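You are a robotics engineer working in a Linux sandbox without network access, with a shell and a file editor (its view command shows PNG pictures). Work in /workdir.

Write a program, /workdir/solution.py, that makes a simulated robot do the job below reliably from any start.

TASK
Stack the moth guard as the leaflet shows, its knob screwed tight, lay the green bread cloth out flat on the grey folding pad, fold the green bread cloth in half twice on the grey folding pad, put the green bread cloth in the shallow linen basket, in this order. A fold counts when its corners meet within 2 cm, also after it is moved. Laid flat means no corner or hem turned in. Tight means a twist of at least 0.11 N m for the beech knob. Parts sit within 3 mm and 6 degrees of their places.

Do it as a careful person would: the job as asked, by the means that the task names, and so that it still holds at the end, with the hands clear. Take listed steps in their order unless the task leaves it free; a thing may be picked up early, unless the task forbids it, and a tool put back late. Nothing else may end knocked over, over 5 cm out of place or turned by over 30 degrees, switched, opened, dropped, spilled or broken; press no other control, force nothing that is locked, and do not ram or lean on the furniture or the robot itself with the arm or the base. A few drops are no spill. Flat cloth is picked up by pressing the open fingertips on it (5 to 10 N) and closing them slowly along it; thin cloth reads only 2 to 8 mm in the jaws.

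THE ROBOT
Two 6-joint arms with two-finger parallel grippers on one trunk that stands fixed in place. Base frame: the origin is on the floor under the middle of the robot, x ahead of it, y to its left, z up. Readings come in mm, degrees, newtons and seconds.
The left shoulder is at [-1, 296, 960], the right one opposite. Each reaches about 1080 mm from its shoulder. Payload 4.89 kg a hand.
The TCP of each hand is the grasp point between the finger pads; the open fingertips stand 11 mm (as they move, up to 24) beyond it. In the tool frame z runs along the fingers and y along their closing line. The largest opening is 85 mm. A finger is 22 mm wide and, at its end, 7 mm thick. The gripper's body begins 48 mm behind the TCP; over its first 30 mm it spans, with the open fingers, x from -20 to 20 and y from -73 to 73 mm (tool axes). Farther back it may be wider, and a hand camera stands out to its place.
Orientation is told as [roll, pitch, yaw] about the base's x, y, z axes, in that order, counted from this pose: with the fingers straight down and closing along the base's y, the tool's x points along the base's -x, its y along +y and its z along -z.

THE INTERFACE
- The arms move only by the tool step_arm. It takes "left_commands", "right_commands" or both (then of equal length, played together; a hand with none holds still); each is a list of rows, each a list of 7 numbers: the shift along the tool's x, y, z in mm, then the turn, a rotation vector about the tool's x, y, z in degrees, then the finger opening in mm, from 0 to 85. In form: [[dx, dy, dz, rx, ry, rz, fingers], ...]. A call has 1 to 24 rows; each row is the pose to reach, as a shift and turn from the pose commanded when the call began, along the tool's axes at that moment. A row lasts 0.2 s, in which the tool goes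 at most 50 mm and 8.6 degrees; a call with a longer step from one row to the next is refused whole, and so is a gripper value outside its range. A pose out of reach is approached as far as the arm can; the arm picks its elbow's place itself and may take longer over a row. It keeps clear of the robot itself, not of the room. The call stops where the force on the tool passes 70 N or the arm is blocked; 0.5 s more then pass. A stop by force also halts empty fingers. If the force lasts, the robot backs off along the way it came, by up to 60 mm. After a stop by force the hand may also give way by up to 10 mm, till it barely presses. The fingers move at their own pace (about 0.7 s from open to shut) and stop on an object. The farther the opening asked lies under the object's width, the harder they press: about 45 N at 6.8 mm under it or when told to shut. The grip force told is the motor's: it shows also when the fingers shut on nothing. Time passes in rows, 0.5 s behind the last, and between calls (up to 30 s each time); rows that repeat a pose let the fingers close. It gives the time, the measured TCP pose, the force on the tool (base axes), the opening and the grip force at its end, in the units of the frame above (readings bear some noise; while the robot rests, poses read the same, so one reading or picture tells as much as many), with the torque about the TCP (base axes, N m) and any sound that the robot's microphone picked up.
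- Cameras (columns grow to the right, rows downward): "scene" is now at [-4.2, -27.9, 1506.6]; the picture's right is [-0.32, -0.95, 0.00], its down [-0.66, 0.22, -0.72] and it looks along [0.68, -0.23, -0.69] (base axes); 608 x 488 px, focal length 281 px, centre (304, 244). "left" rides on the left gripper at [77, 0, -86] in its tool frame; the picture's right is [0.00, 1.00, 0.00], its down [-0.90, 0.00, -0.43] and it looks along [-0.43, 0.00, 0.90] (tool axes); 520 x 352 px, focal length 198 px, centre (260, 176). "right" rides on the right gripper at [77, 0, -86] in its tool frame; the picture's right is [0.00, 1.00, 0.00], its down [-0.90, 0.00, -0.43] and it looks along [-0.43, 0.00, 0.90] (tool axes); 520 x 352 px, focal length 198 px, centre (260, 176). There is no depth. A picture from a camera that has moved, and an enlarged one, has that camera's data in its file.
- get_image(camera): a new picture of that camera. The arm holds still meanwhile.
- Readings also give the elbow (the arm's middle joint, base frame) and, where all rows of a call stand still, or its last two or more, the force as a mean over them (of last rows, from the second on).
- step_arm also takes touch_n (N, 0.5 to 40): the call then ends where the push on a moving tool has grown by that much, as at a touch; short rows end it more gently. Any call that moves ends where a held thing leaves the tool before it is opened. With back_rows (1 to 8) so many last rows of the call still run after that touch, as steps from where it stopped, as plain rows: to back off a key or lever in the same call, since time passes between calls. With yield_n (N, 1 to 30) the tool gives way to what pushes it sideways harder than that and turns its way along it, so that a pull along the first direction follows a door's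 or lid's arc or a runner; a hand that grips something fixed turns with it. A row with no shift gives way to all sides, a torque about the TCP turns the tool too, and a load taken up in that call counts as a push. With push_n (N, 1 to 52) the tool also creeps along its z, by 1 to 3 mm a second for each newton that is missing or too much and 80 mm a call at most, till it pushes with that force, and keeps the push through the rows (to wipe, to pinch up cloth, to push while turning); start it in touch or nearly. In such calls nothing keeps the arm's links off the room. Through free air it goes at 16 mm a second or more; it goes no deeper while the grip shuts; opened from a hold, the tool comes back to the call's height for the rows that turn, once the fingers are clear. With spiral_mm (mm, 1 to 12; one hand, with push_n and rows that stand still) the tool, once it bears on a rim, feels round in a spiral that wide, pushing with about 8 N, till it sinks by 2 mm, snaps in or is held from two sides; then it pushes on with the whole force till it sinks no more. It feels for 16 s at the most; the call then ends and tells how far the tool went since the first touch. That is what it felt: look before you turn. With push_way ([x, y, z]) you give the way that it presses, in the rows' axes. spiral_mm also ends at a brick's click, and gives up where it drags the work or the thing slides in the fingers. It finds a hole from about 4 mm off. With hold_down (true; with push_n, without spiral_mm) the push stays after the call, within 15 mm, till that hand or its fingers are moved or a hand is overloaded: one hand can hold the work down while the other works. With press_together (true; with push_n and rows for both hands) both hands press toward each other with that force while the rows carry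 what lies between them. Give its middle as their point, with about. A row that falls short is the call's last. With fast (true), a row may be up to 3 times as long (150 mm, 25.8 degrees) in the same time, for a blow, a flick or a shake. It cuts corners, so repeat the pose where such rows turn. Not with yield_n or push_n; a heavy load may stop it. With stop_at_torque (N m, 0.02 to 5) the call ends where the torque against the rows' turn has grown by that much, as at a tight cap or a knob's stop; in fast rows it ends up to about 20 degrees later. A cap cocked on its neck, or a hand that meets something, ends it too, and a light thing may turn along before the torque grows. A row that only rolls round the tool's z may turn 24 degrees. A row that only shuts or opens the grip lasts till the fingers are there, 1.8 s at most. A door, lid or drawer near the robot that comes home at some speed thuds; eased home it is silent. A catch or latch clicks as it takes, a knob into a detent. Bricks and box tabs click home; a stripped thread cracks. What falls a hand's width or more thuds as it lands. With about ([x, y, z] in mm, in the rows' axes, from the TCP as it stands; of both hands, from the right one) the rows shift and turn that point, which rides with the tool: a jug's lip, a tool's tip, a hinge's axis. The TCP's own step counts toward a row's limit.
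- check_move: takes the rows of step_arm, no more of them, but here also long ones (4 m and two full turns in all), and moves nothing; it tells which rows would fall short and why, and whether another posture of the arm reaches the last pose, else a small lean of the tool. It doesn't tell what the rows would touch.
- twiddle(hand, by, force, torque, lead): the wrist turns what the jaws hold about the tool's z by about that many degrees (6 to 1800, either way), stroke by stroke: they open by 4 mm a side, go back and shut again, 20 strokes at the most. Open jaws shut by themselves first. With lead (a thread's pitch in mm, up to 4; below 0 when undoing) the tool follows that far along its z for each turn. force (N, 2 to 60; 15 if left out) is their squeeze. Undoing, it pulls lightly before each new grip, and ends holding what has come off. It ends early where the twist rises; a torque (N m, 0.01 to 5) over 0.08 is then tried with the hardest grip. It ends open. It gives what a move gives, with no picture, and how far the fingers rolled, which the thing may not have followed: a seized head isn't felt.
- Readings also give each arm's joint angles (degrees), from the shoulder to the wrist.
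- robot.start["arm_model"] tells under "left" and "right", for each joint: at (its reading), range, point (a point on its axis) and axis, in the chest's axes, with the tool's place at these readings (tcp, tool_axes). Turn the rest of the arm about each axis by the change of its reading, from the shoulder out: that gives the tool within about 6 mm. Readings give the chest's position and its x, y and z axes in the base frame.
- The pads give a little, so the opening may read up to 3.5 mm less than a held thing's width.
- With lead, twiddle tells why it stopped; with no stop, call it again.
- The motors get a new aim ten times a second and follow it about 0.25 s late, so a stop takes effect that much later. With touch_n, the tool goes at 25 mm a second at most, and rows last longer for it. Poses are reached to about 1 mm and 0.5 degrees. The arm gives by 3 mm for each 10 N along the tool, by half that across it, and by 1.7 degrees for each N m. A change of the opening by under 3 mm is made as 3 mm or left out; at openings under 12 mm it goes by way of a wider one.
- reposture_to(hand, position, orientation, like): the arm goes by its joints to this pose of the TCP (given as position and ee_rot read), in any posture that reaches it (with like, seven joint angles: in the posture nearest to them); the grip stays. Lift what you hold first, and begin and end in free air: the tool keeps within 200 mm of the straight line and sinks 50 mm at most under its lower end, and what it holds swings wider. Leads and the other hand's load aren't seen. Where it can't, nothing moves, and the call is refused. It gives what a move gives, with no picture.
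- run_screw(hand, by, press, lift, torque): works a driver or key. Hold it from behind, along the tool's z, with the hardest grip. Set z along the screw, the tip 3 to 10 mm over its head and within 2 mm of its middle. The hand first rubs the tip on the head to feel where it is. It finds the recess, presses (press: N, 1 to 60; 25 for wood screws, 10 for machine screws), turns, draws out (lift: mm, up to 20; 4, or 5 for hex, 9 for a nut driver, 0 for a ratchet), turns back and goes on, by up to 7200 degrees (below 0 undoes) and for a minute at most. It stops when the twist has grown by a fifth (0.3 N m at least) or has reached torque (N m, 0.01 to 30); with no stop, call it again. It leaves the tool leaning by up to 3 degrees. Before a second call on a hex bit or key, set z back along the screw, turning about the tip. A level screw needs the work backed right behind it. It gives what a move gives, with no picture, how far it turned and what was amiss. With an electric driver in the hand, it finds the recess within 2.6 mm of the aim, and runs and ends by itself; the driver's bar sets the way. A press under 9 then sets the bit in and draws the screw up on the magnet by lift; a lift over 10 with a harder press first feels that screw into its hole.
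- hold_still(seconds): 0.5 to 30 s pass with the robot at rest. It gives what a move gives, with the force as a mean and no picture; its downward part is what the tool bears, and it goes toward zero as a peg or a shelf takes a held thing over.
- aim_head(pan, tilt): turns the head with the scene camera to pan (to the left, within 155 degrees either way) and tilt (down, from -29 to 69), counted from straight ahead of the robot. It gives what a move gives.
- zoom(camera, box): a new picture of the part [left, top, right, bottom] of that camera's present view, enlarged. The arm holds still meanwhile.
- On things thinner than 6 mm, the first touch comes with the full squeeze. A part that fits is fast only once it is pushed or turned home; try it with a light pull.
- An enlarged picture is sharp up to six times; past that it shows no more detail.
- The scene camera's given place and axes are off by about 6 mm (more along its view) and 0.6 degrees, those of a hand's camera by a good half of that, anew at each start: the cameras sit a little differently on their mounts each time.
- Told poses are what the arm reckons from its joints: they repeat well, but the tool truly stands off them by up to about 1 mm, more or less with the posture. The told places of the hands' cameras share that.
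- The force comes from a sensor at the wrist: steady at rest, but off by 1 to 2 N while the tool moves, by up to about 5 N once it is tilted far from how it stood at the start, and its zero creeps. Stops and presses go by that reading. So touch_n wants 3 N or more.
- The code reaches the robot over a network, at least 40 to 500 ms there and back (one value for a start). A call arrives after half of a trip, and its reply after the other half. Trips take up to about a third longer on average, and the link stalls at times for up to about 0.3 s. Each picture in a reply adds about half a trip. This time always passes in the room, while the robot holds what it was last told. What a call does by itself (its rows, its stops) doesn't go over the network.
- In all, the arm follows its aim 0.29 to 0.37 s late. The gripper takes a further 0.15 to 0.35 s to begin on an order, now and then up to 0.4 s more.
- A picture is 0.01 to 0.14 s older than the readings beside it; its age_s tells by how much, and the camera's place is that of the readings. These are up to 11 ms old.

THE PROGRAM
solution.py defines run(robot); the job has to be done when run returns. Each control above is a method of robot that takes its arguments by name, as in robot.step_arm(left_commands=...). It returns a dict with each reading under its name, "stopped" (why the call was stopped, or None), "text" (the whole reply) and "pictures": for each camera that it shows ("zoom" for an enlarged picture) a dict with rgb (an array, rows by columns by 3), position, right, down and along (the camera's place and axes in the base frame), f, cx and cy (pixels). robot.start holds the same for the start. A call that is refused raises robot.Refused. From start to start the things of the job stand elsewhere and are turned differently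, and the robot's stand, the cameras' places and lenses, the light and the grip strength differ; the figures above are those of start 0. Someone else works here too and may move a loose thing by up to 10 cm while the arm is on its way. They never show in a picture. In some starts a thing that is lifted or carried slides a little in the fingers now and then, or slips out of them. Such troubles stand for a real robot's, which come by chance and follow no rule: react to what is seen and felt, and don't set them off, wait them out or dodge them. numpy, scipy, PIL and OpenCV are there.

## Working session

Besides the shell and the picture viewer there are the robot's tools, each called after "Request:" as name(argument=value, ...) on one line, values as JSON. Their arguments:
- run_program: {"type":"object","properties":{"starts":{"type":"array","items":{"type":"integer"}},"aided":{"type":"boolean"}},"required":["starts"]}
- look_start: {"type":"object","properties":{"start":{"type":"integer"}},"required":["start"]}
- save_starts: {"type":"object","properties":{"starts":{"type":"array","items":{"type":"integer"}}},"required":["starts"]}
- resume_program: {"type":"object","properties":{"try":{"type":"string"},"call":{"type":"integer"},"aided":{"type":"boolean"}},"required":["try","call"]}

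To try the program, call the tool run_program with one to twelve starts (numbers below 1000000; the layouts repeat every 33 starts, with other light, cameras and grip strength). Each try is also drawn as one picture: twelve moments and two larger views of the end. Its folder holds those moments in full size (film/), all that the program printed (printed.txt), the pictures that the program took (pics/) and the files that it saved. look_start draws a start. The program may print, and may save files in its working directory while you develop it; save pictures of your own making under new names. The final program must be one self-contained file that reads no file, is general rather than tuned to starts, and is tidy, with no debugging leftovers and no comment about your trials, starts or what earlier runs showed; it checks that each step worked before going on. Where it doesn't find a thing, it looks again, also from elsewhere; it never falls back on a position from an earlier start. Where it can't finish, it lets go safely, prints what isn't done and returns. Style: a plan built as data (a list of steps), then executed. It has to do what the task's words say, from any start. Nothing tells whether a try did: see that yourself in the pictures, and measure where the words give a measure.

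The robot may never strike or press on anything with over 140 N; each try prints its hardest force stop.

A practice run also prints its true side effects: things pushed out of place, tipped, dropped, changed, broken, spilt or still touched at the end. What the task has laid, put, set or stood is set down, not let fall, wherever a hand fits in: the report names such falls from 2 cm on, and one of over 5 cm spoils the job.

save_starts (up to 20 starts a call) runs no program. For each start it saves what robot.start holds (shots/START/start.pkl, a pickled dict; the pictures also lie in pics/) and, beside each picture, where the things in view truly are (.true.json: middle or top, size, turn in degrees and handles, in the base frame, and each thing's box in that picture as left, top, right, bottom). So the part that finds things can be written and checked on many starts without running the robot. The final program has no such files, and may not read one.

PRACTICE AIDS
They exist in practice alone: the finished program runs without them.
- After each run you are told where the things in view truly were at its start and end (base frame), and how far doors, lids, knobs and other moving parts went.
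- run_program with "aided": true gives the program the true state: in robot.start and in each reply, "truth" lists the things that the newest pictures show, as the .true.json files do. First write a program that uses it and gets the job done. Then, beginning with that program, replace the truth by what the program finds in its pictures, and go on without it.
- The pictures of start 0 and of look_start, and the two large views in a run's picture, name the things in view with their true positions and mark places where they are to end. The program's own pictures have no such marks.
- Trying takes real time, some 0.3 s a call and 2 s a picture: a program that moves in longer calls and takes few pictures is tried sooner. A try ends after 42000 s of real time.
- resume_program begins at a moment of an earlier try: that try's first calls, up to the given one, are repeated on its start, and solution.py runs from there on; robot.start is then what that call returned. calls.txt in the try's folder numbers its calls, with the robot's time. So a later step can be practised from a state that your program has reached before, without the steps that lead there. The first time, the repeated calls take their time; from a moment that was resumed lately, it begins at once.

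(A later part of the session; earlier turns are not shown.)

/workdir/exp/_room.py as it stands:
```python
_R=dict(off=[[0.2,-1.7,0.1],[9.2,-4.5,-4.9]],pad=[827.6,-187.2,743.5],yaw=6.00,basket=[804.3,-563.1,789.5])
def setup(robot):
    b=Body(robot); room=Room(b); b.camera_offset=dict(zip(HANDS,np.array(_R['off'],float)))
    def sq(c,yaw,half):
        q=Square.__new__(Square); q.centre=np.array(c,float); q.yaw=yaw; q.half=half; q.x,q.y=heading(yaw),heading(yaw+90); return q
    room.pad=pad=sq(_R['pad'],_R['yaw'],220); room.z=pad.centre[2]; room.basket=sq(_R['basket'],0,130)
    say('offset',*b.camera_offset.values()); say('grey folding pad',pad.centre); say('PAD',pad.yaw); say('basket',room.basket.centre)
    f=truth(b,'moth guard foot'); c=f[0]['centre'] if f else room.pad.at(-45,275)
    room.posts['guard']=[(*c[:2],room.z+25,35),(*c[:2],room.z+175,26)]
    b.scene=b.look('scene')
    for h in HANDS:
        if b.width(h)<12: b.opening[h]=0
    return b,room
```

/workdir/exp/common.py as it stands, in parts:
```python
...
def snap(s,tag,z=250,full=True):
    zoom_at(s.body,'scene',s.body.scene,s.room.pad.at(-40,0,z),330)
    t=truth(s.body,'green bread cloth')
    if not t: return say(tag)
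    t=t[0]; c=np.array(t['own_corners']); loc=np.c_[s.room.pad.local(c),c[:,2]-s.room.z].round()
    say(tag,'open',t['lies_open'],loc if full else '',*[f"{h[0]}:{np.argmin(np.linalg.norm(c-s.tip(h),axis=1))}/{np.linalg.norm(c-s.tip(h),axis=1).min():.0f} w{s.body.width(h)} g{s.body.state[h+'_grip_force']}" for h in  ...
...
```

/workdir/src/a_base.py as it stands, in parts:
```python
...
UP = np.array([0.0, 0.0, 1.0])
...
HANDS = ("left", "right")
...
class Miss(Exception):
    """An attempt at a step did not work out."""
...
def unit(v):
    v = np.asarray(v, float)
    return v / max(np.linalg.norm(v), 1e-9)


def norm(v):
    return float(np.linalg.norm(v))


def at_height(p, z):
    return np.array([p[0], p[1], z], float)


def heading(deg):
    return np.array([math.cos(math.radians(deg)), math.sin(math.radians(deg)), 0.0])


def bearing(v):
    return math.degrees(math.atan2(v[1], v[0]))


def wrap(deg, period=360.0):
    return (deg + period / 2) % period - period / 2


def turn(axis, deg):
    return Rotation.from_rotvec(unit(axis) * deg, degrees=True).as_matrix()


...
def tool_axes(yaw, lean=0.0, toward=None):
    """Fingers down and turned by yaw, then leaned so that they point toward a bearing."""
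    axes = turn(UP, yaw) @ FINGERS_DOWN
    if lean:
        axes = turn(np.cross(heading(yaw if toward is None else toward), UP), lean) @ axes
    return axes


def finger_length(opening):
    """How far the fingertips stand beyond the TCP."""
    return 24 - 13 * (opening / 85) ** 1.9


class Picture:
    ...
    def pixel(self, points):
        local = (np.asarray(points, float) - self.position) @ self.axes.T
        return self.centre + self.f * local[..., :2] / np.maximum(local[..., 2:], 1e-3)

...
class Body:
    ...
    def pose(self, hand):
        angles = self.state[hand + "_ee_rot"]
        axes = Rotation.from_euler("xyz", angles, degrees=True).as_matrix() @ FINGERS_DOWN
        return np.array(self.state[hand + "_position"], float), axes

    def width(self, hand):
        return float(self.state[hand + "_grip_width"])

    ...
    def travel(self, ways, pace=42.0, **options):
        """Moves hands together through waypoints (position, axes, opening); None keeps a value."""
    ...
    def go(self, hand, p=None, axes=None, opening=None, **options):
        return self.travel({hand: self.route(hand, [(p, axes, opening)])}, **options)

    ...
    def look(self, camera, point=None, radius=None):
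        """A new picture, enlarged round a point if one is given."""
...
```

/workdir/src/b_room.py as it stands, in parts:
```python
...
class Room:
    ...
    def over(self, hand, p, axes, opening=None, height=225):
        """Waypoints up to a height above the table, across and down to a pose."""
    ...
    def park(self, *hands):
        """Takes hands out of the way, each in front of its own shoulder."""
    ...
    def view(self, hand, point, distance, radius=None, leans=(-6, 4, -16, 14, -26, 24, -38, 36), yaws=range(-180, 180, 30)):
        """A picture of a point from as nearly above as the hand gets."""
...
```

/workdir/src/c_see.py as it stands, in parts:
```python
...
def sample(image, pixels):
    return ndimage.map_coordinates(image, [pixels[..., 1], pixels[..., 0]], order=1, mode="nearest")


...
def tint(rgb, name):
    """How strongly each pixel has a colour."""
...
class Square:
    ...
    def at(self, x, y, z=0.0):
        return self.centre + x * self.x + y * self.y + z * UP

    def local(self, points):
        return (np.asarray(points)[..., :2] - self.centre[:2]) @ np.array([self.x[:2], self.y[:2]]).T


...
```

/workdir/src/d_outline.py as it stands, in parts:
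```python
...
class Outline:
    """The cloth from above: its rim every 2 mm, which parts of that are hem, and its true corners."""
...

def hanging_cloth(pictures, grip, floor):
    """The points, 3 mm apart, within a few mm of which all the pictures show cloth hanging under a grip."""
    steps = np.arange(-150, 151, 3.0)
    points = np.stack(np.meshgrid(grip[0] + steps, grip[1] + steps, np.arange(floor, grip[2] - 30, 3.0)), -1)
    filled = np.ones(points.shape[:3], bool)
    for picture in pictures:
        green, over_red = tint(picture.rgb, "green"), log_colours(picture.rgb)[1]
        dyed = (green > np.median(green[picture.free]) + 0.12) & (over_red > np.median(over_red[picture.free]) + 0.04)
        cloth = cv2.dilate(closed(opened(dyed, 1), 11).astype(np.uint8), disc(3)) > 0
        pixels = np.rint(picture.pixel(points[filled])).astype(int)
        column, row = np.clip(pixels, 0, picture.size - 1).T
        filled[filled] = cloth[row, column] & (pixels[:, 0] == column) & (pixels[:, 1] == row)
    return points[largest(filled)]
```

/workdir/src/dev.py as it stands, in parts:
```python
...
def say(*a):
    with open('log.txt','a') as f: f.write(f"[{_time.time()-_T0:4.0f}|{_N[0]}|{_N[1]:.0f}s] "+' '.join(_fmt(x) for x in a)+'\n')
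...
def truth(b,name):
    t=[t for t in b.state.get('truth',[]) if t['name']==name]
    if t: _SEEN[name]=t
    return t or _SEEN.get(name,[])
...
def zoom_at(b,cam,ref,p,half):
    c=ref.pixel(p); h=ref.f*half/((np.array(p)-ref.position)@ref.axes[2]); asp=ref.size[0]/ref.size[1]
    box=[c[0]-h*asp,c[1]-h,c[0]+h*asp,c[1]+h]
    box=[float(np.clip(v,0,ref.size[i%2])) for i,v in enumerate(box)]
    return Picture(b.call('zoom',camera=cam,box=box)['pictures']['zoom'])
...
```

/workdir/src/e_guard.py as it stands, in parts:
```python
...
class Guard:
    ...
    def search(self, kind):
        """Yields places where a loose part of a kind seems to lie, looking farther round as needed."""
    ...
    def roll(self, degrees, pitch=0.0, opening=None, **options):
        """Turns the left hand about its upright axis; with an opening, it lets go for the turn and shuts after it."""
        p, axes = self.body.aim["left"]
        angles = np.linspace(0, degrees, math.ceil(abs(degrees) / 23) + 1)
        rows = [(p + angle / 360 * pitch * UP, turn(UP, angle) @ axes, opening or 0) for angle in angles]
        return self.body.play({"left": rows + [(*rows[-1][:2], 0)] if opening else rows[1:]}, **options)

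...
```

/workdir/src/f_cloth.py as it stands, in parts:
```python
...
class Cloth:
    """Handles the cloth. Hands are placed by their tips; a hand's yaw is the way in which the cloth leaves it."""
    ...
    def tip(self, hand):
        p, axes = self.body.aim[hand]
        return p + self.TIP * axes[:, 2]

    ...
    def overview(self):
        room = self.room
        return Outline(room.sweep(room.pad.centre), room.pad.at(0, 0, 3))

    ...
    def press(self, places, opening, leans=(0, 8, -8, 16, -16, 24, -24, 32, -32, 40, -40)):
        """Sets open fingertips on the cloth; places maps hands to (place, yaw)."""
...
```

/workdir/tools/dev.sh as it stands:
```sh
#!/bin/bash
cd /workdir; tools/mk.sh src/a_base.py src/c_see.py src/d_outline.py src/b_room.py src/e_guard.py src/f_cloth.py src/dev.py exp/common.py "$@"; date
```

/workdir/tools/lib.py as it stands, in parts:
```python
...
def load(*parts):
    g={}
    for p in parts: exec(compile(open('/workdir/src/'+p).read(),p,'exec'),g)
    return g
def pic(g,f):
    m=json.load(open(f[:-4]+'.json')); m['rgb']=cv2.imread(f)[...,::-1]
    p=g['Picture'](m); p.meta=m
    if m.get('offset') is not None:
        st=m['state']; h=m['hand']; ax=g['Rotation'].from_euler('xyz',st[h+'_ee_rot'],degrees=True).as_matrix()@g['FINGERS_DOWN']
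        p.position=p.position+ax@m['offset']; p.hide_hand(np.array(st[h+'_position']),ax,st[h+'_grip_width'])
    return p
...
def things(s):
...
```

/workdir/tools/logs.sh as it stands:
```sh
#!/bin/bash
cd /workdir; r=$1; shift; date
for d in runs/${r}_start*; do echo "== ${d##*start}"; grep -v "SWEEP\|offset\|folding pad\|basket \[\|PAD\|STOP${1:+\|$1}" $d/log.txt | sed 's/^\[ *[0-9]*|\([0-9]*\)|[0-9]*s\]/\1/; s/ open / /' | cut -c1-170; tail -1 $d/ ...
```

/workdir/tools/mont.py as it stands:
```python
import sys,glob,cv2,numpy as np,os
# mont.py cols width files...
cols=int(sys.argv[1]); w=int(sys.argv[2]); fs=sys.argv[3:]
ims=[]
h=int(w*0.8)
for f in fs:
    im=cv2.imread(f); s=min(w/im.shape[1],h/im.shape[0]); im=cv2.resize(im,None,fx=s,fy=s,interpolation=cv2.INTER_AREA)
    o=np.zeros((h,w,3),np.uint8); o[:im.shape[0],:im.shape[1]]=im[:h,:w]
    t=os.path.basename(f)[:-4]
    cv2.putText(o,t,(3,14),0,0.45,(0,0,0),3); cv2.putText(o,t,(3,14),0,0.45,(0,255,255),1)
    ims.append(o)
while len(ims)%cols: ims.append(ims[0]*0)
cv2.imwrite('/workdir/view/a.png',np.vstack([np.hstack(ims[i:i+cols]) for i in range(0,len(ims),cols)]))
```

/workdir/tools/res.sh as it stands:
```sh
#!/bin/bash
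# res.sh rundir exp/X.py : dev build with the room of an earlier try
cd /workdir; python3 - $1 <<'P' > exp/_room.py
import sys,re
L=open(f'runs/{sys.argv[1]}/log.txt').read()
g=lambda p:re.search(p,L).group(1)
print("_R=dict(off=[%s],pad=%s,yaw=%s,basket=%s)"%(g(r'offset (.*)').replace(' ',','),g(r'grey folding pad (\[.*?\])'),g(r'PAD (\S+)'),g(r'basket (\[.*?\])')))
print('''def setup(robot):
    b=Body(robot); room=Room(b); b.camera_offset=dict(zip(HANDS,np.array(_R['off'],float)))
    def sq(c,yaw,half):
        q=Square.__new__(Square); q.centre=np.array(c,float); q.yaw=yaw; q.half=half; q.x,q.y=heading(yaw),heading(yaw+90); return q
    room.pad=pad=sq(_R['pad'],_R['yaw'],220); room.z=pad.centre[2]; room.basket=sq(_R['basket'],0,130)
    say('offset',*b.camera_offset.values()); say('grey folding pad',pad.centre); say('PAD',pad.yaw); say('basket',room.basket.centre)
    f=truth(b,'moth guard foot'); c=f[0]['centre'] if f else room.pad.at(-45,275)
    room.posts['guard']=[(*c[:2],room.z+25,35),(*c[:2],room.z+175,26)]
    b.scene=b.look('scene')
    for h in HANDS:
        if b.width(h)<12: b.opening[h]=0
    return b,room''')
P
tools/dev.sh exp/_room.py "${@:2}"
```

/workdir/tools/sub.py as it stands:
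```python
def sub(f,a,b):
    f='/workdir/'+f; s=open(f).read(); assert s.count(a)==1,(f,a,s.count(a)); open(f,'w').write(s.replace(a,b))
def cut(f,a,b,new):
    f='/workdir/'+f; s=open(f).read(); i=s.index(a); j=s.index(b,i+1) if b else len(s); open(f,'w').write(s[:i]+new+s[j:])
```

```bash
cd /workdir && cat > exp/fc.py <<'P'
def T3(C): 
    c=np.array(truth(C.body,'green bread cloth')[0]['own_corners']); return np.c_[C.room.pad.local(c),c[:,2]-C.room.z]
def tc(C):
    pad=C.room.pad; c=np.array(truth(C.body,'green bread cloth')[0]['own_corners']); c[:,2]=pad.centre[2]
    return c
def near(C,tag,hands=HANDS,at=None):
    for h in hands: C.body.look(h,C.tip(h),80)
    zoom_at(C.body,'scene',C.body.scene,(C.tip('left')+C.tip('right'))/2-20*UP if at is None else at,190); say(tag,T3(C).round(),[C.body.width(h) for h in HANDS])
def glide(C,pivot,stops,hands=HANDS):
    b=C.body; ways={}
    for h in hands:
        p,axes=b.aim[h]; ways[h]=[(goal+turn(UP,ang)@(p-pivot),turn(UP,ang)@axes,None) for goal,ang in stops]
    b.travel(ways,pace=14,push_n=4)
def up(C,*hs,z=40): C.body.travel({h:[(C.body.aim[h][0]+z*UP,None,None)] for h in hs})
LEAN=48
def lip(C,h,place,op,yaw=None,lean=LEAN):
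    yaw=C.room.pad.yaw if yaw is None else yaw
    axes=tool_axes(yaw-90*C.SIDES[h],lean,yaw); d=axes[:,1]*-np.sign(axes[2,1])
    return place-finger_length(op)*axes[:,2]-op/2*d,axes,op
def feel_edge(C,ys):
    b,room,pad=C.body,C.room,C.room.pad
    b.travel({h:room.over(h,*lip(C,h,pad.at(-262,y,20),60))+[lip(C,h,pad.at(-262,y,-10),60)] for h,y in ys.items()})
    C.edge={}
    for h,y in ys.items():
        b.go(h,*lip(C,h,pad.at(-215,y,-10),60),touch_n=3,pace=2)
        C.edge[h]=-215+(b.pose(h)[0]-lip(C,h,pad.at(-215,y,-10),60)[0])@pad.x
        b.go(h,b.aim[h][0]-20*pad.x)
    say('edge',*C.edge.values())
def clamp(C,ys,over=25):
    b,room,pad=C.body,C.room,C.room.pad
    W=lambda h,l:[lip(C,h,pad.at(C.edge[h]-x,ys[h],z),op) for x,z,op in l]
    b.travel({h:room.over(h,*W(h,[(over+14,25,70)])[0],height=110)+W(h,[(over+14,-24,70),(over,-34,70),(4,-34,70)]) for h in ys})
    for h in ys: b.look(h,C.tip(h),80)
    b.travel({h:W(h,[(4,-20,60),(4,-8,45),(4,0,32),(4,2,24),(4,3,16),(4,3,8),(4,3,0),(4,3,0),(4,3,0)]) for h in ys})
def unclamp(C,hs):
    b=C.body; ways={}
    for h in hs:
        p,axes=b.aim[h]; d=axes[:,1]*np.sign(axes[2,1]); back=-unit(at_height(axes[:,2],0))
        ways[h]=[(p+8*d,None,16),(None,None,None),(None,None,None),(p+8*d+40*back+12*UP,None,None),(p+60*back+60*UP,None,None)]
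    b.travel(ways,pace=14)
def zfold(C,ys,L=358,bite=21):
    b,pad=C.body,C.room.pad; y0=sum(ys.values())/2
    def way(stops,y=y0,yaw=pad.yaw,**k): b.travel({h:[lip(C,h,pad.at(x,y,z)+(ys[h]-y0)*heading(yaw+90),0,yaw) for x,z in stops] for h in HANDS},**k)
    way([(-210,100),(-190,L-40),(-200,L+10),(-275,L+10),(-275,L-110)],pace=30); near(C,'hang',())
    way([(-180,L-110),(-40,0.62*L),(45,0.48*L),(15,0.38*L)],pace=22); near(C,'half',())
    c=T3(C); c=c[np.argsort(c[:,2])[:2]]; c=c[np.argsort(-c[:,1])]
    x,y=c.mean(0)[:2]; yaw=pad.yaw+bearing(c[0]-c[1])-90
    if ys['left']-ys['right']<200: y+=87; yaw=pad.yaw
    way([(x+bite+a,z) for a,z in((0.22*L,0.3*L),(0.09*L,0.16*L),(0,14))],y,yaw,pace=18); near(C,'down')
    unclamp(C,HANDS); near(C,'open')
P
cat > exp/f4.py <<'P'
@guarded
def run(robot):
    b,room=setup(robot); C=Cloth(room); pad=room.pad
    feel_edge(C,{'left':150,'right':-150}); E=np.mean(list(C.edge.values())); snap(C,'flat',0)
    c=tc(C); idx=[np.argmax(c@heading(pad.yaw+a)) for a in (135,-135,45,-45)]; NL,NR,FL,FR=c[idx]
    yaw=bearing(NL-NR)-90; mid=(NL+NR)/2; half=norm(NL-NR)/2
    C.press({h:(mid+55*heading(yaw)+s*125*heading(yaw+90),yaw) for h,s in C.SIDES.items()},60)
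    glide(C,mid,[(pad.at(E-25,-15),pad.yaw-yaw)]); up(C,*HANDS); near(C,'offered',())
    ys={h:-15+s*(half-15) for h,s in C.SIDES.items()}
    clamp(C,ys); near(C,'clamped'); zfold(C,ys)
    c=tc(C); Lh,Rh=c[idx[2]],c[idx[3]]; yaw=bearing(Lh-Rh)-90; mid=(Lh+Rh)/2+87*heading(yaw)
    C.press({h:(mid+s*125*heading(yaw+90),yaw) for h,s in C.SIDES.items()},60)
    poses={h:b.aim[h] for h in HANDS}; T=pad.yaw+90-yaw
    glide(C,mid,[(mid+min(1,1.6*t)*(pad.at(-30,30)-mid),T*t) for t in np.linspace(0.1,1,10)]+[(pad.at(E-25+half,30),T)])
    up(C,*HANDS); b.travel({h:[(poses[h][0]+150*UP,poses[h][1],None)] for h in HANDS}); near(C,'turned',())
    y=T3(C)[[idx[0],idx[2]],1].mean(); ys={'left':y+175-14,'right':y+17}
    clamp(C,ys); near(C,'clamped'); zfold(C,ys)
    room.park('left'); C.overview(); snap(C,'FOLD2',0)
P
tools/res.sh 019_start12 exp/fc.py exp/f4.py
```

```text
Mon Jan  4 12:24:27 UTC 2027
```

Request:
resume_program(try="019_start12", call=102, aided=true)

```text
start 12: the program ran to its end; ended at 313 s after 69 calls; force stops 0; side effects: none; picture: runs/029_start12/film.png
truly, at the start (base frame, mm): moth guard foot middle [800.0, 90.0, 821.0], turned 15.0 degrees; cedar ring middle [627.0, 226.0, 758.0], turned -84.0 degrees; lavender capsule middle [785.0, 207.0, 762.0], turned -174.0 degrees; cedar ring middle [634.0, 146.0, 758.0], turned -84.0 degrees; lavender capsule middle [860.0, 249.0, 762.0], turned -84.0 degrees; cedar ring middle [706.0, 234.0, 758.0], turned -84.0 degrees; lavender capsule middle [897.0, 163.0, 762.0], turned -91.0 degrees; cedar ring middle [597.0, 65.0, 755.0], turned -109.0 degrees; beech knob middle [887.0, 79.0, 763.0], turned 101.0 degrees; green bread cloth middle [745.0, -182.0, 772.0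], its own corners [[836.0, -133.0, 749.0], [761.0, -247.0, 744.0], [649.0, -241.0, 744.0], [786.0, -118.0, 767.0]], 20% lying open; grey folding pad top [826.0, -188.0, 743.0], turned -84.0 degrees; basket top [805.0, -564.0, 748.0], turned -88.0 degrees; moth guard board middle [751.0, 157.0, 747.0], turned -84.0 degrees; shallow linen basket middle [805.0, -564.0, 767.0], turned -88.0 degrees
truly, at the end (base frame, mm): moth guard foot middle [800.0, 90.0, 821.0], turned 15.0 degrees; cedar ring middle [627.0, 226.0, 758.0], turned -84.0 degrees; lavender capsule middle [785.0, 207.0, 762.0], turned -174.0 degrees; cedar ring middle [634.0, 146.0, 758.0], turned -84.0 degrees; lavender capsule middle [860.0, 249.0, 762.0], turned -84.0 degrees; cedar ring middle [706.0, 234.0, 758.0], turned -84.0 degrees; lavender capsule middle [897.0, 163.0, 762.0], turned -91.0 degrees; cedar ring middle [597.0, 65.0, 755.0], turned -109.0 degrees; beech knob middle [887.0, 79.0, 763.0], turned 101.0 degrees; green bread cloth middle [655.0, -127.0, 745.0], its own corners [[585.0, -132.0, 639.0], [606.0, -199.0, 748.0], [672.0, -255.0, 744.0], [656.0, -244.0, 750.0]], 28% lying open; grey folding pad top [826.0, -188.0, 743.0], turned -84.0 degrees; basket top [805.0, -564.0, 748.0], turned -88.0 degrees; moth guard leaflet middle [1127.0, -154.0, 876.0], turned -74.0 degrees
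```

```bash
cd /workdir && tools/logs.sh 029; python3 tools/mont.py 5 300 runs/029_start12/p*_sz.png
```

```text
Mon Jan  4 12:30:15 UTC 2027
== 12
7 edge -235.09 -237.68
8 flat 0.98 [[112,179,0],[-250,175,2],[-250,-174,0],[110,-180,14]]
15 offered [[100,169,0],[-260,161,-8],[-258,-189,-10],[102,-192,10]] [60.5,60]
22 clamped [[99,167,0],[-256,162,20],[-258,-186,16],[98,-193,12]] [2.4,2.9]
24 hang [[-266,168,-92],[-292,164,262],[-291,-186,260],[-260,-188,-92]] [1.9,1.9]
26 half [[-189,167,0],[-3,163,150],[-1,-186,148],[-188,-190,0]] [1.9,1.9]
30 down [[-191,167,0],[-186,166,28],[-183,-183,26],[-189,-193,0]] [1.9,1.9]
34 [[-191,167,0],[-193,167,2],[-192,-185,6],[-188,-195,0]] [16.1,16.1]
42 turned [[-253,-59,-24],[-256,-60,-20],[86,-58,6],[97,-55,0]] [60,60]
49 clamped [[-247,-56,4],[-261,-57,14],[75,-60,6],[86,-57,0]] [5.3,8.4]
51 hang [[-277,-57,248],[-292,-57,260],[-290,-53,-70],[-298,-52,-80]] [4.8,7.9]
53 half [[12,-56,134],[-4,-57,146],[-161,-50,0],[-176,-39,8]] [4.8,7.9]
57 down [[-151,-44,14],[-167,-44,24],[-161,-51,0],[-176,-39,8]] [4.8,7.9]
61 [[-256,-18,-8],[-228,-44,82],[-161,-51,0],[-178,-39,0]] [16.1,16.3]
67 FOLD2 0.28 [[-236,80,-104],[-222,11,4],[-162,-51,0],[-177,-39,6]]
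[ 319|67|313s
```

View /workdir/view/a.png

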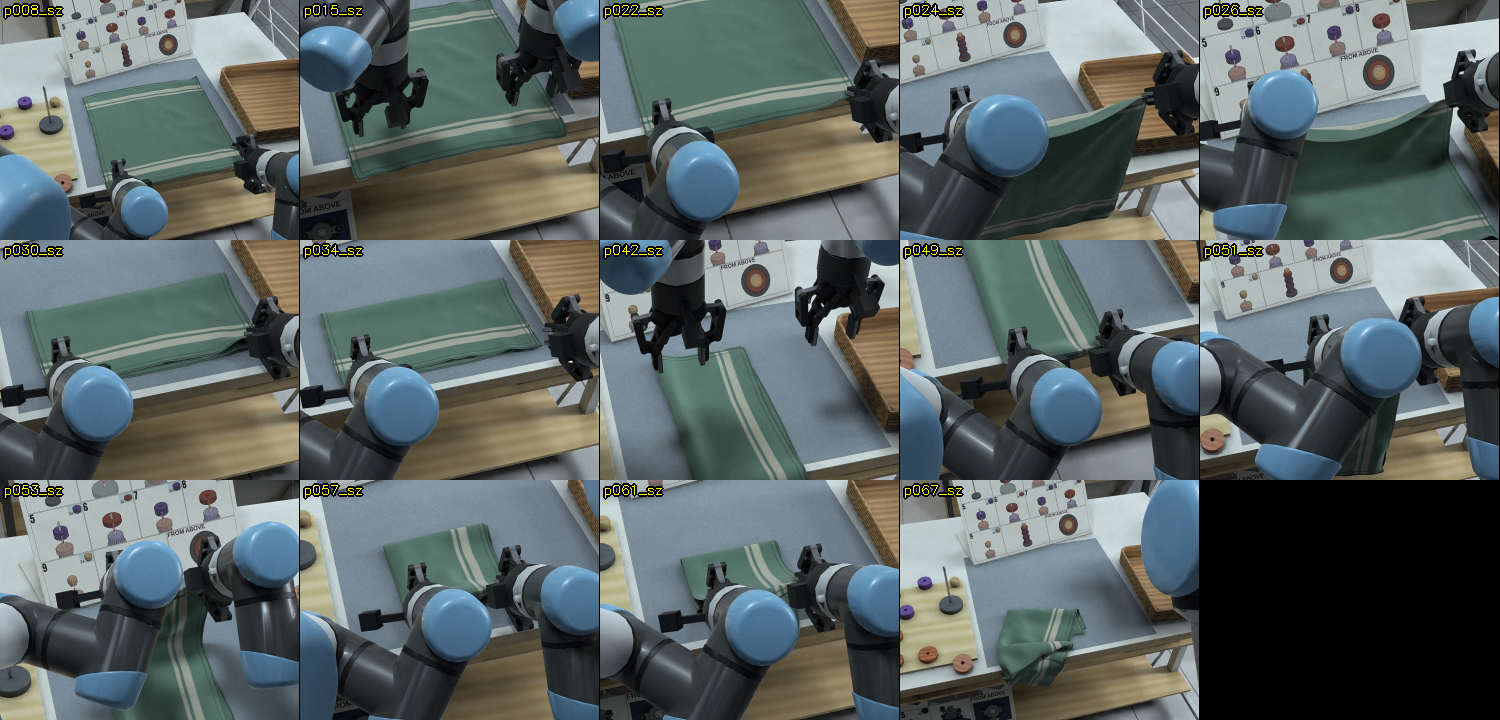

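```bash
cd /workdir; python3 tools/mont.py 4 375 runs/029_start12/p0{17,18,20,21,28,29,32,33,44,45,47,48}_?z.png
```

```text
(no output)
```

View /workdir/view/a.png

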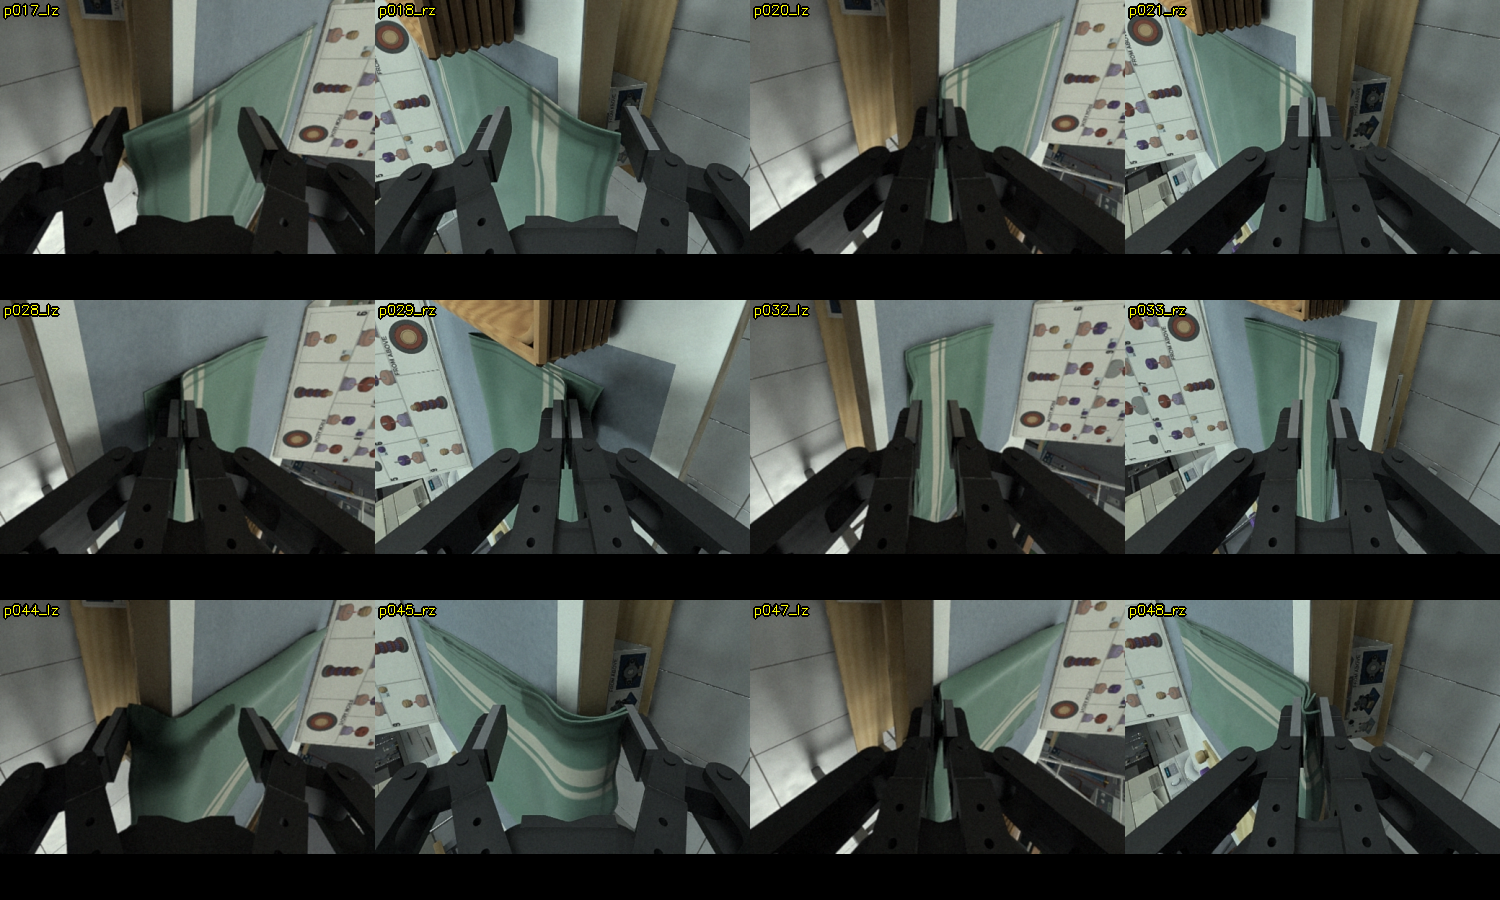

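```bash
cd /workdir && python3 - <<'P'
import sys; sys.path.insert(0,'tools')
from sub import *
sub('exp/fc.py',"[(p+8*d,None,16),(None,None,None),(None,None,None),(p+8*d+40*back+12*UP,None,None),","[(p+13*d,None,30),(None,None,None),(None,None,None),(p+13*d+40*back+6*UP,None,None),")
open('exp/fc.py','a').write('''def offer1(C,mid,yaw,y,ins=60,over=22):
    pad=C.room.pad; E=np.mean(list(C.edge.values()))
    C.press({'right':(mid+ins*heading(yaw),yaw)},85); glide(C,mid,[(pad.at(E-over,y),pad.yaw-yaw)],['right']); up(C,'right')
def to_basket(C,y):
    b,room,pad=C.body,C.room,C.room.pad
    clamp(C,{'right':y}); near(C,'clamped',['right'],C.tip('right'))
    t=truth(b,'shallow linen basket')[0]; B=at_height(t['centre'],room.z); yaw=wrap(t['yaw'],90); e=heading(yaw)
    b.travel({'right':[lip(C,'right',pad.at(x,y,z),0,lean=l) for x,z,l in((-225,60,40),(-170,170,15),(-150,260,10))]},pace=22); near(C,'hang',['right'],C.tip('right')-80*UP)
    for st in([(150,260,10),(150,200,10),(70,170,10)],[(-20,110,15)],[(-75,50,20),(-75,22,22)]):
        b.travel({'right':[lip(C,'right',B+x*e+z*UP,0,yaw,l+(25 if x>0 else 0)) for x,z,l in st]},pace=22); near(C,'lay',(),B+60*UP)
    p,axes=b.aim['right']; b.travel({'right':[(None,None,26),(None,None,None),(None,None,None),(p-70*axes[:,2]-10*e,None,None)]},pace=12)
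    room.view('right',B,350,150); near(C,'basket',(),B)
''')
s=open('exp/f4.py').read()
i=s.index("    feel_edge"); j=s.index("    c=tc(C); Lh,Rh")
s=s[:i]+"    C.edge={'left':-235.1,'right':-237.7}; snap(C,'start',0); idx=[1,2,0,3]\n"+s[j:]
s=s.replace("+[(pad.at(E-25+half,30),T)]","").replace("    y=T3(C)[[idx","    c=tc(C); a=(c[0]+c[1])/2; yaw=bearing(c[2]+c[3]-2*a); offer1(C,a+87*heading(yaw+90),yaw,30); near(C,'offered',(),pad.at(-200,0))\n    y=T3(C)[[idx")
s+="    c=tc(C); offer1(C,c.mean(0)+87*pad.y,pad.yaw,0); near(C,'offered',(),pad.at(-200,0)); to_basket(C,0)\n"
open('exp/f5.py','w').write(s)
P
tools/res.sh 019_start12 exp/fc.py exp/f5.py
```

```text
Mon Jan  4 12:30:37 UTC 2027
```

Request:
resume_program(try="029_start12", call=138, aided=true)

```text
start 12: the program ran to its end; ended at 280 s after 13 calls; force stops 0; side effects: none; picture: runs/030_start12/film.png
truly, at the start (base frame, mm): moth guard foot middle [800.0, 90.0, 821.0], turned 15.0 degrees; cedar ring middle [627.0, 226.0, 758.0], turned -84.0 degrees; lavender capsule middle [785.0, 207.0, 762.0], turned -174.0 degrees; cedar ring middle [634.0, 146.0, 758.0], turned -84.0 degrees; lavender capsule middle [860.0, 249.0, 762.0], turned -84.0 degrees; cedar ring middle [706.0, 234.0, 758.0], turned -84.0 degrees; lavender capsule middle [897.0, 163.0, 762.0], turned -91.0 degrees; cedar ring middle [597.0, 65.0, 755.0], turned -109.0 degrees; beech knob middle [887.0, 79.0, 763.0], turned 101.0 degrees; green bread cloth middle [745.0, -182.0, 772.0], its own corners [[836.0, -133.0, 749.0], [761.0, -247.0, 744.0], [649.0, -241.0, 744.0], [786.0, -118.0, 767.0]], 20% lying open; grey folding pad top [826.0, -188.0, 743.0], turned -84.0 degrees; basket top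 [805.0, -564.0, 748.0], turned -88.0 degrees; moth guard board middle [751.0, 157.0, 747.0], turned -84.0 degrees; shallow linen basket middle [805.0, -564.0, 767.0], turned -88.0 degrees
truly, at the end (base frame, mm): moth guard foot middle [800.0, 90.0, 821.0], turned 15.0 degrees; cedar ring middle [634.0, 146.0, 758.0], turned -84.0 degrees; lavender capsule middle [897.0, 163.0, 762.0], turned -91.0 degrees; cedar ring middle [597.0, 65.0, 755.0], turned -109.0 degrees; beech knob middle [887.0, 79.0, 763.0], turned 101.0 degrees; green bread cloth middle [792.0, -163.0, 745.0], its own corners [[622.0, -265.0, 744.0], [622.0, -267.0, 746.0], [975.0, -232.0, 750.0], [986.0, -228.0, 744.0]], 52% lying open; grey folding pad top [826.0, -188.0, 743.0], turned -84.0 degrees; moth guard board middle [751.0, 157.0, 747.0], turned -84.0 degrees; shallow linen basket middle [805.0, -564.0, 767.0], turned -88.0 degrees; moth guard leaflet middle [1127.0, -154.0, 876.0], turned -74.0 degrees
```

```bash
cd /workdir && tools/logs.sh 030; python3 tools/mont.py 5 300 $(ls runs/030_start12/p*_sz.png | tail -14) $(ls runs/030_start12/p*_rz.png | tail -1)
```

```text
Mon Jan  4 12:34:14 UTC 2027
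== 12
2 start 0.52 [[-191,167,0],[-193,167,2],[-192,-185,6],[-188,-195,0]]
10 turned [[-213,-56,0],[-213,-58,2],[142,-60,6],[153,-57,0]] [60,60]
11 SHORT right hand out of reach, appro row 12 (row 12: the arm would meet the other arm; short by 21.0 mm and 0.0 degrees)
11 MISS a hand did not reach its place
[ 193|11|280sls: cannot access 'runs/030_start12/p*_rz.png': No such file or directory
```

View /workdir/view/a.png

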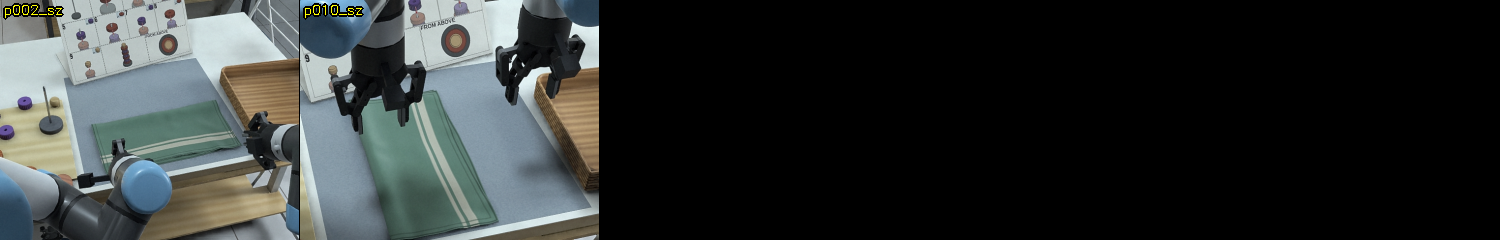

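```bash
cd /workdir && python3 - <<'P'
import sys; sys.path.insert(0,'tools')
from sub import *
cut('exp/f5.py',"    C.press({h:(mid+s*125","    c=tc(C); a=",'''    room.park('left'); C.press({'right':(mid,yaw)},85); T=pad.yaw+90-yaw
    glide(C,mid,[(mid+min(1,1.6*t)*(pad.at(-20,30)-mid),T*t) for t in np.linspace(0.1,1,12)],['right'])
    up(C,'right'); near(C,'turned',(),pad.at(-30,0))
''')
P
tools/res.sh 019_start12 exp/fc.py exp/f5.py
```

```text
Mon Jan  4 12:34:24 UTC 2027
```

Request:
resume_program(try="029_start12", call=138, aided=true)

```text
start 12: the program ran to its end; ended at 364 s after 66 calls; force stops 0; side effects: none; picture: runs/031_start12/film.png
truly, at the start (base frame, mm): moth guard foot middle [800.0, 90.0, 821.0], turned 15.0 degrees; cedar ring middle [627.0, 226.0, 758.0], turned -84.0 degrees; lavender capsule middle [785.0, 207.0, 762.0], turned -174.0 degrees; cedar ring middle [634.0, 146.0, 758.0], turned -84.0 degrees; lavender capsule middle [860.0, 249.0, 762.0], turned -84.0 degrees; cedar ring middle [706.0, 234.0, 758.0], turned -84.0 degrees; lavender capsule middle [897.0, 163.0, 762.0], turned -91.0 degrees; cedar ring middle [597.0, 65.0, 755.0], turned -109.0 degrees; beech knob middle [887.0, 79.0, 763.0], turned 101.0 degrees; green bread cloth middle [745.0, -182.0, 772.0], its own corners [[836.0, -133.0, 749.0], [761.0, -247.0, 744.0], [649.0, -241.0, 744.0], [786.0, -118.0, 767.0]], 20% lying open; grey folding pad top [826.0, -188.0, 743.0], turned -84.0 degrees; basket top [805.0, -564.0, 748.0], turned -88.0 degrees; moth guard board middle [751.0, 157.0, 747.0], turned -84.0 degrees; shallow linen basket middle [805.0, -564.0, 767.0], turned -88.0 degrees
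truly, at the end (base frame, mm): moth guard foot middle [800.0, 90.0, 821.0], turned 15.0 degrees; cedar ring middle [627.0, 226.0, 758.0], turned -84.0 degrees; lavender capsule middle [785.0, 207.0, 762.0], turned -174.0 degrees; cedar ring middle [634.0, 146.0, 758.0], turned -84.0 degrees; lavender capsule middle [860.0, 249.0, 762.0], turned -84.0 degrees; cedar ring middle [706.0, 234.0, 758.0], turned -84.0 degrees; lavender capsule middle [897.0, 163.0, 762.0], turned -91.0 degrees; cedar ring middle [597.0, 65.0, 755.0], turned -109.0 degrees; beech knob middle [887.0, 79.0, 763.0], turned 101.0 degrees; green bread cloth middle [777.0, -567.0, 753.0], its own corners [[694.0, -655.0, 754.0], [700.0, -656.0, 755.0], [702.0, -660.0, 749.0], [682.0, -646.0, 755.0]], 26% lying open; grey folding pad top [826.0, -188.0, 743.0], turned -84.0 degrees; basket top [805.0, -564.0, 748.0], turned -88.0 degrees; shallow linen basket middle [805.0, -564.0, 767.0], turned -88.0 degrees
```

```bash
cd /workdir && tools/logs.sh 031; python3 tools/mont.py 5 300 $(ls runs/031_start12/p*_sz.png | tail -14) $(ls runs/031_start12/p*_rz.png | tail -1)
```

```text
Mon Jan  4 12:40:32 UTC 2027
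== 12
2 start 0.52 [[-191,167,0],[-193,167,2],[-192,-185,6],[-188,-195,0]]
9 turned [[-208,-40,0],[-208,-42,2],[144,-69,6],[154,-67,0]] [85.2,85.2]
14 offered [[-252,-57,-12],[-253,-59,-8],[99,-59,6],[110,-57,0]] [85.2,85.2]
22 clamped [[-256,-55,16],[-259,-54,20],[95,-59,6],[105,-58,0]] [3.1,4.1]
24 hang [[-289,-55,258],[-292,-54,262],[-289,-44,-90],[-295,-37,-100]] [2.9,2.9]
26 half [[1,-54,146],[-2,-54,150],[-184,-48,0],[-201,-30,8]] [2.9,2.9]
30 down [[-186,-39,24],[-189,-37,30],[-187,-49,0],[-205,-30,10]] [2.9,2.9]
34 [[-194,-40,6],[-197,-39,6],[-187,-49,0],[-205,-31,6]] [29.5,30]
40 FOLD2 0.27 [[-194,-40,6],[-197,-39,6],[-187,-49,0],[-205,-31,6]]
45 offered [[-257,-87,2],[-260,-87,2],[-249,-96,-2],[-267,-78,-0]] [85.2,85.2]
50 clamped [[-264,-87,8],[-268,-85,12],[-258,-94,0],[-273,-77,14]] [85.2,6]
53 hang [[-182,-75,268],[-174,-80,268],[-209,-51,244],[-194,-55,268]] [85.2,4.3]
56 lay [[-43,-436,158],[-42,-438,160],[-48,-429,134],[-47,-428,162]] [85.2,4.3]
58 lay [[-125,-441,116],[-122,-444,116],[-137,-436,94],[-129,-431,120]] [85.2,4.3]
60 lay [[-171,-447,36],[-168,-448,34],[-173,-454,18],[-172,-440,44]] [85.2,4.3]
[ 340|64|364s
```

View /workdir/view/a.png

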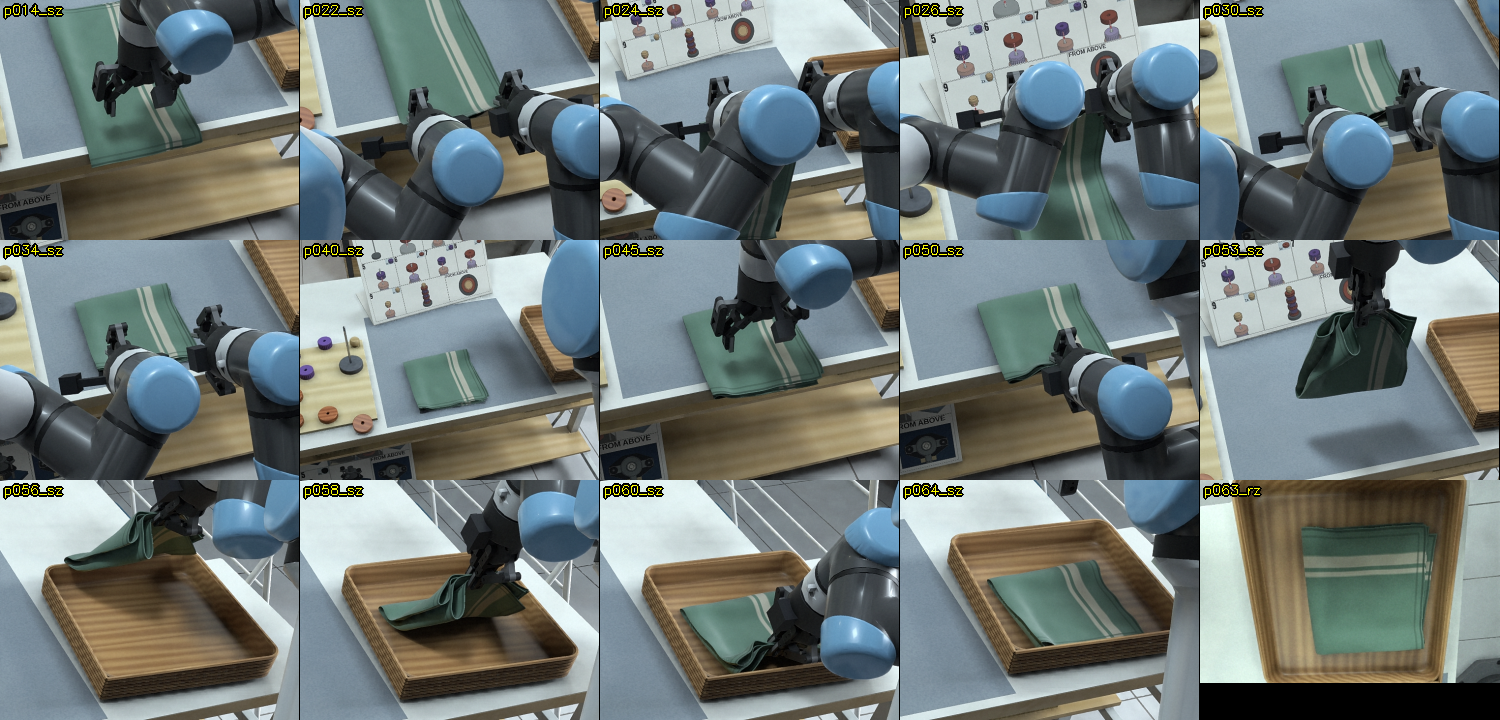

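```bash
cd /workdir
python3 - <<'P'
import sys; sys.path.insert(0,'tools')
from sub import *
sub('src/d_outline.py','''def hanging_cloth(''','''class Quad:
    """Four straight sides fitted to an outline. Seen toward a bearing, its corners are listed anticlockwise
    from the near left one, and its sides from the near one."""

    def __init__(self, outline, toward):
        rim = outline.rim
        yaw = toward + wrap(cv2.minAreaRect(rim.astype(np.float32))[2] - toward, 90)
        normals = np.array([heading(yaw + turned)[:2] for turned in (180, 270, 0, 90)])
        offsets = (rim @ normals.T).max(0)
        for _ in range(6):
            apart = rim @ normals.T - offsets
            owner = np.argmax(apart, 1)
            for k in range(4):
                weights = (owner == k) / (1 + (apart[:, k] / 4) ** 2) + 1e-9
                across = np.linalg.eigh(np.cov(rim.T, aweights=weights, bias=True))[1][:, 0]
                normals[k] = across * np.sign(across @ normals[k])
                offsets[k] = np.average(rim, 0, weights) @ normals[k]
        self.corners = np.array([at_height(np.linalg.lstsq(normals[[k - 1, k]], offsets[[k - 1, k]], rcond=None)[0],
                                           outline.plan.z) for k in range(4)])
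        self.sides = np.linalg.norm(np.roll(self.corners, -1, 0) - self.corners, axis=1)
        self.middle = self.corners.mean(0)
        self.yaw = bearing(self.corners[0] - self.corners[1]) - 90
        self.skew = abs(norm(self.corners[0] - self.corners[2]) - norm(self.corners[1] - self.corners[3]))
        self.blunt = max(np.linalg.norm(rim - corner[:2], axis=1).min() for corner in self.corners)
        self.ragged = np.abs((rim @ normals.T - offsets).max(1)).max()
        self.hemmed = min(((outline.hem > 0.035) & (owner == k)).sum() / (1 + (owner == k).sum()) for k in range(4))


def cloth_edge(picture, start, end, outward, within):
    """How far outward of a line on the table the cloth's edge runs."""
    offsets = np.arange(-within, within, 0.5)
    pixels = picture.pixel(np.linspace(start, end, 25)[:, None] + offsets[:, None] * outward)
    seen = sample(np.pad(picture.free, 1).astype(float), pixels + 1) > 0.99
    green = np.ma.median(np.ma.array(sample(tint(picture.rgb, "green"), pixels), mask=~seen), 0)
    offsets, green = offsets[seen.any(0)], green.compressed()
    if len(green) < 20 or np.ptp(green) < 0.2:
        raise Miss("the edge of the cloth is not where it should be")
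    dyed = ndimage.binary_opening(green > np.percentile(green, 93) - 0.17, iterations=3)
    if dyed[-8:].any() or not dyed.any():
        raise Miss("the edge of the cloth is not where it should be")
    return offsets[dyed].max()


def hanging_cloth(''')
P
cat > /tmp/r.py <<'P'
import sys,re; sys.path.insert(0,'/workdir/tools')
from lib import *
g=load('a_base.py','c_see.py','d_outline.py'); globals().update(g)
pads=pickle.load(open('view/pads.pkl','rb'))
o=[]
for c,yaw,s in pads:
    T=things(s)
    if 'moth guard leaflet' in T:
        t=T['moth guard leaflet'][0]; a=wrap(t['yaw']+90,180); m=np.array(t['centre'])-96*heading(a)-c
        o.append((s,[(int(e@heading(yaw)),int(e@heading(yaw+90))) for e in (m+210*heading(a+90),m-210*heading(a+90))]))
print([x for x in o if min(x[1])[0]<165],len(o))
for d in sorted(glob.glob('runs/019_*'))+['runs/024_start12','runs/031_start12']:
    L=open(d+'/log.txt').read().split('\n')
    c=np.array(eval(re.search(r'grey folding pad (\[.*?\])','\n'.join(L)).group(1)))
    for i,l in enumerate(L):
        if 'SWEEP' in l:
            n=int(l.split('|')[1]); p=[pic(g,f'{d}/p{k:03d}_rz.png') for k in (n-2,n)]
            t=[t for q in p for t in q.meta['truth'] if t['name']=='green bread cloth'][0]
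            if t['lies_open']<0.9 and '019' in d: continue
            O=Outline(p,c+[0,0,2]); q=Quad(O,0); T=np.array(t['own_corners'])
            print(d[5:],n,t['lies_open'],'z',int(T[:,2].min()-c[2]),int(T[:,2].max()-c[2]),q.sides.round(),'skew %.0f blunt %.0f rag %.0f hem %.2f'%(q.skew,q.blunt,q.ragged,q.hemmed),[int(np.linalg.norm(T[:,:2]-k[:2],axis=1).min()) for k in q.corners])
P
python3 /tmp/r.py
```

```text
[] 0
019_start12 101 0.98 z 0 13 [349. 363. 359. 366.] skew 8 blunt 7 rag 7 hem 0.97 [4, 6, 8, 9]
019_start12 113 0.97 z 0 11 [352. 361. 364. 357.] skew 5 blunt 5 rag 4 hem 0.97 [6, 6, 6, 5]
019_start12 139 0.99 z -1 14 [353. 366. 358. 365.] skew 4 blunt 8 rag 7 hem 0.98 [3, 4, 10, 9]
019_start12 152 0.99 z -7 13 [354. 359. 362. 363.] skew 2 blunt 8 rag 6 hem 0.98 [6, 6, 8, 6]
019_start3 138 0.95 z -3 1 [357. 365. 358. 371.] skew 1 blunt 65 rag 46 hem 0.81 [3, 4, 3, 99]
019_start3 151 0.95 z 0 1 [360. 365. 359. 361.] skew 0 blunt 62 rag 44 hem 0.80 [3, 5, 3, 96]
019_start35 118 0.97 z -22 5 [352. 359. 358. 343.] skew 15 blunt 5 rag 8 hem 0.22 [15, 6, 7, 3]
019_start35 130 0.95 z -33 5 [356. 360. 364. 319.] skew 29 blunt 7 rag 9 hem 0.13 [16, 1, 4, 2]
019_start35 157 0.98 z -15 0 [367. 370. 370. 370.] skew 2 blunt 7 rag 9 hem 0.46 [1, 14, 17, 16]
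019_start35 170 0.95 z -24 1 [375. 366. 377. 342.] skew 12 blunt 7 rag 8 hem 0.09 [8, 17, 15, 11]
024_start12 39 0.51 z 0 4 [181. 362. 181. 365.] skew 1 blunt 8 rag 6 hem 0.03 [170, 4, 2, 165]
024_start12 68 0.3 z 0 16 [278. 141. 279. 191.] skew 52 blunt 45 rag 46 hem 0.00 [163, 70, 13, 113]
031_start12 39 0.27 z 0 6 [192. 185. 184. 185.] skew 12 blunt 12 rag 9 hem 0.00 [173, 10, 169, 257]
```

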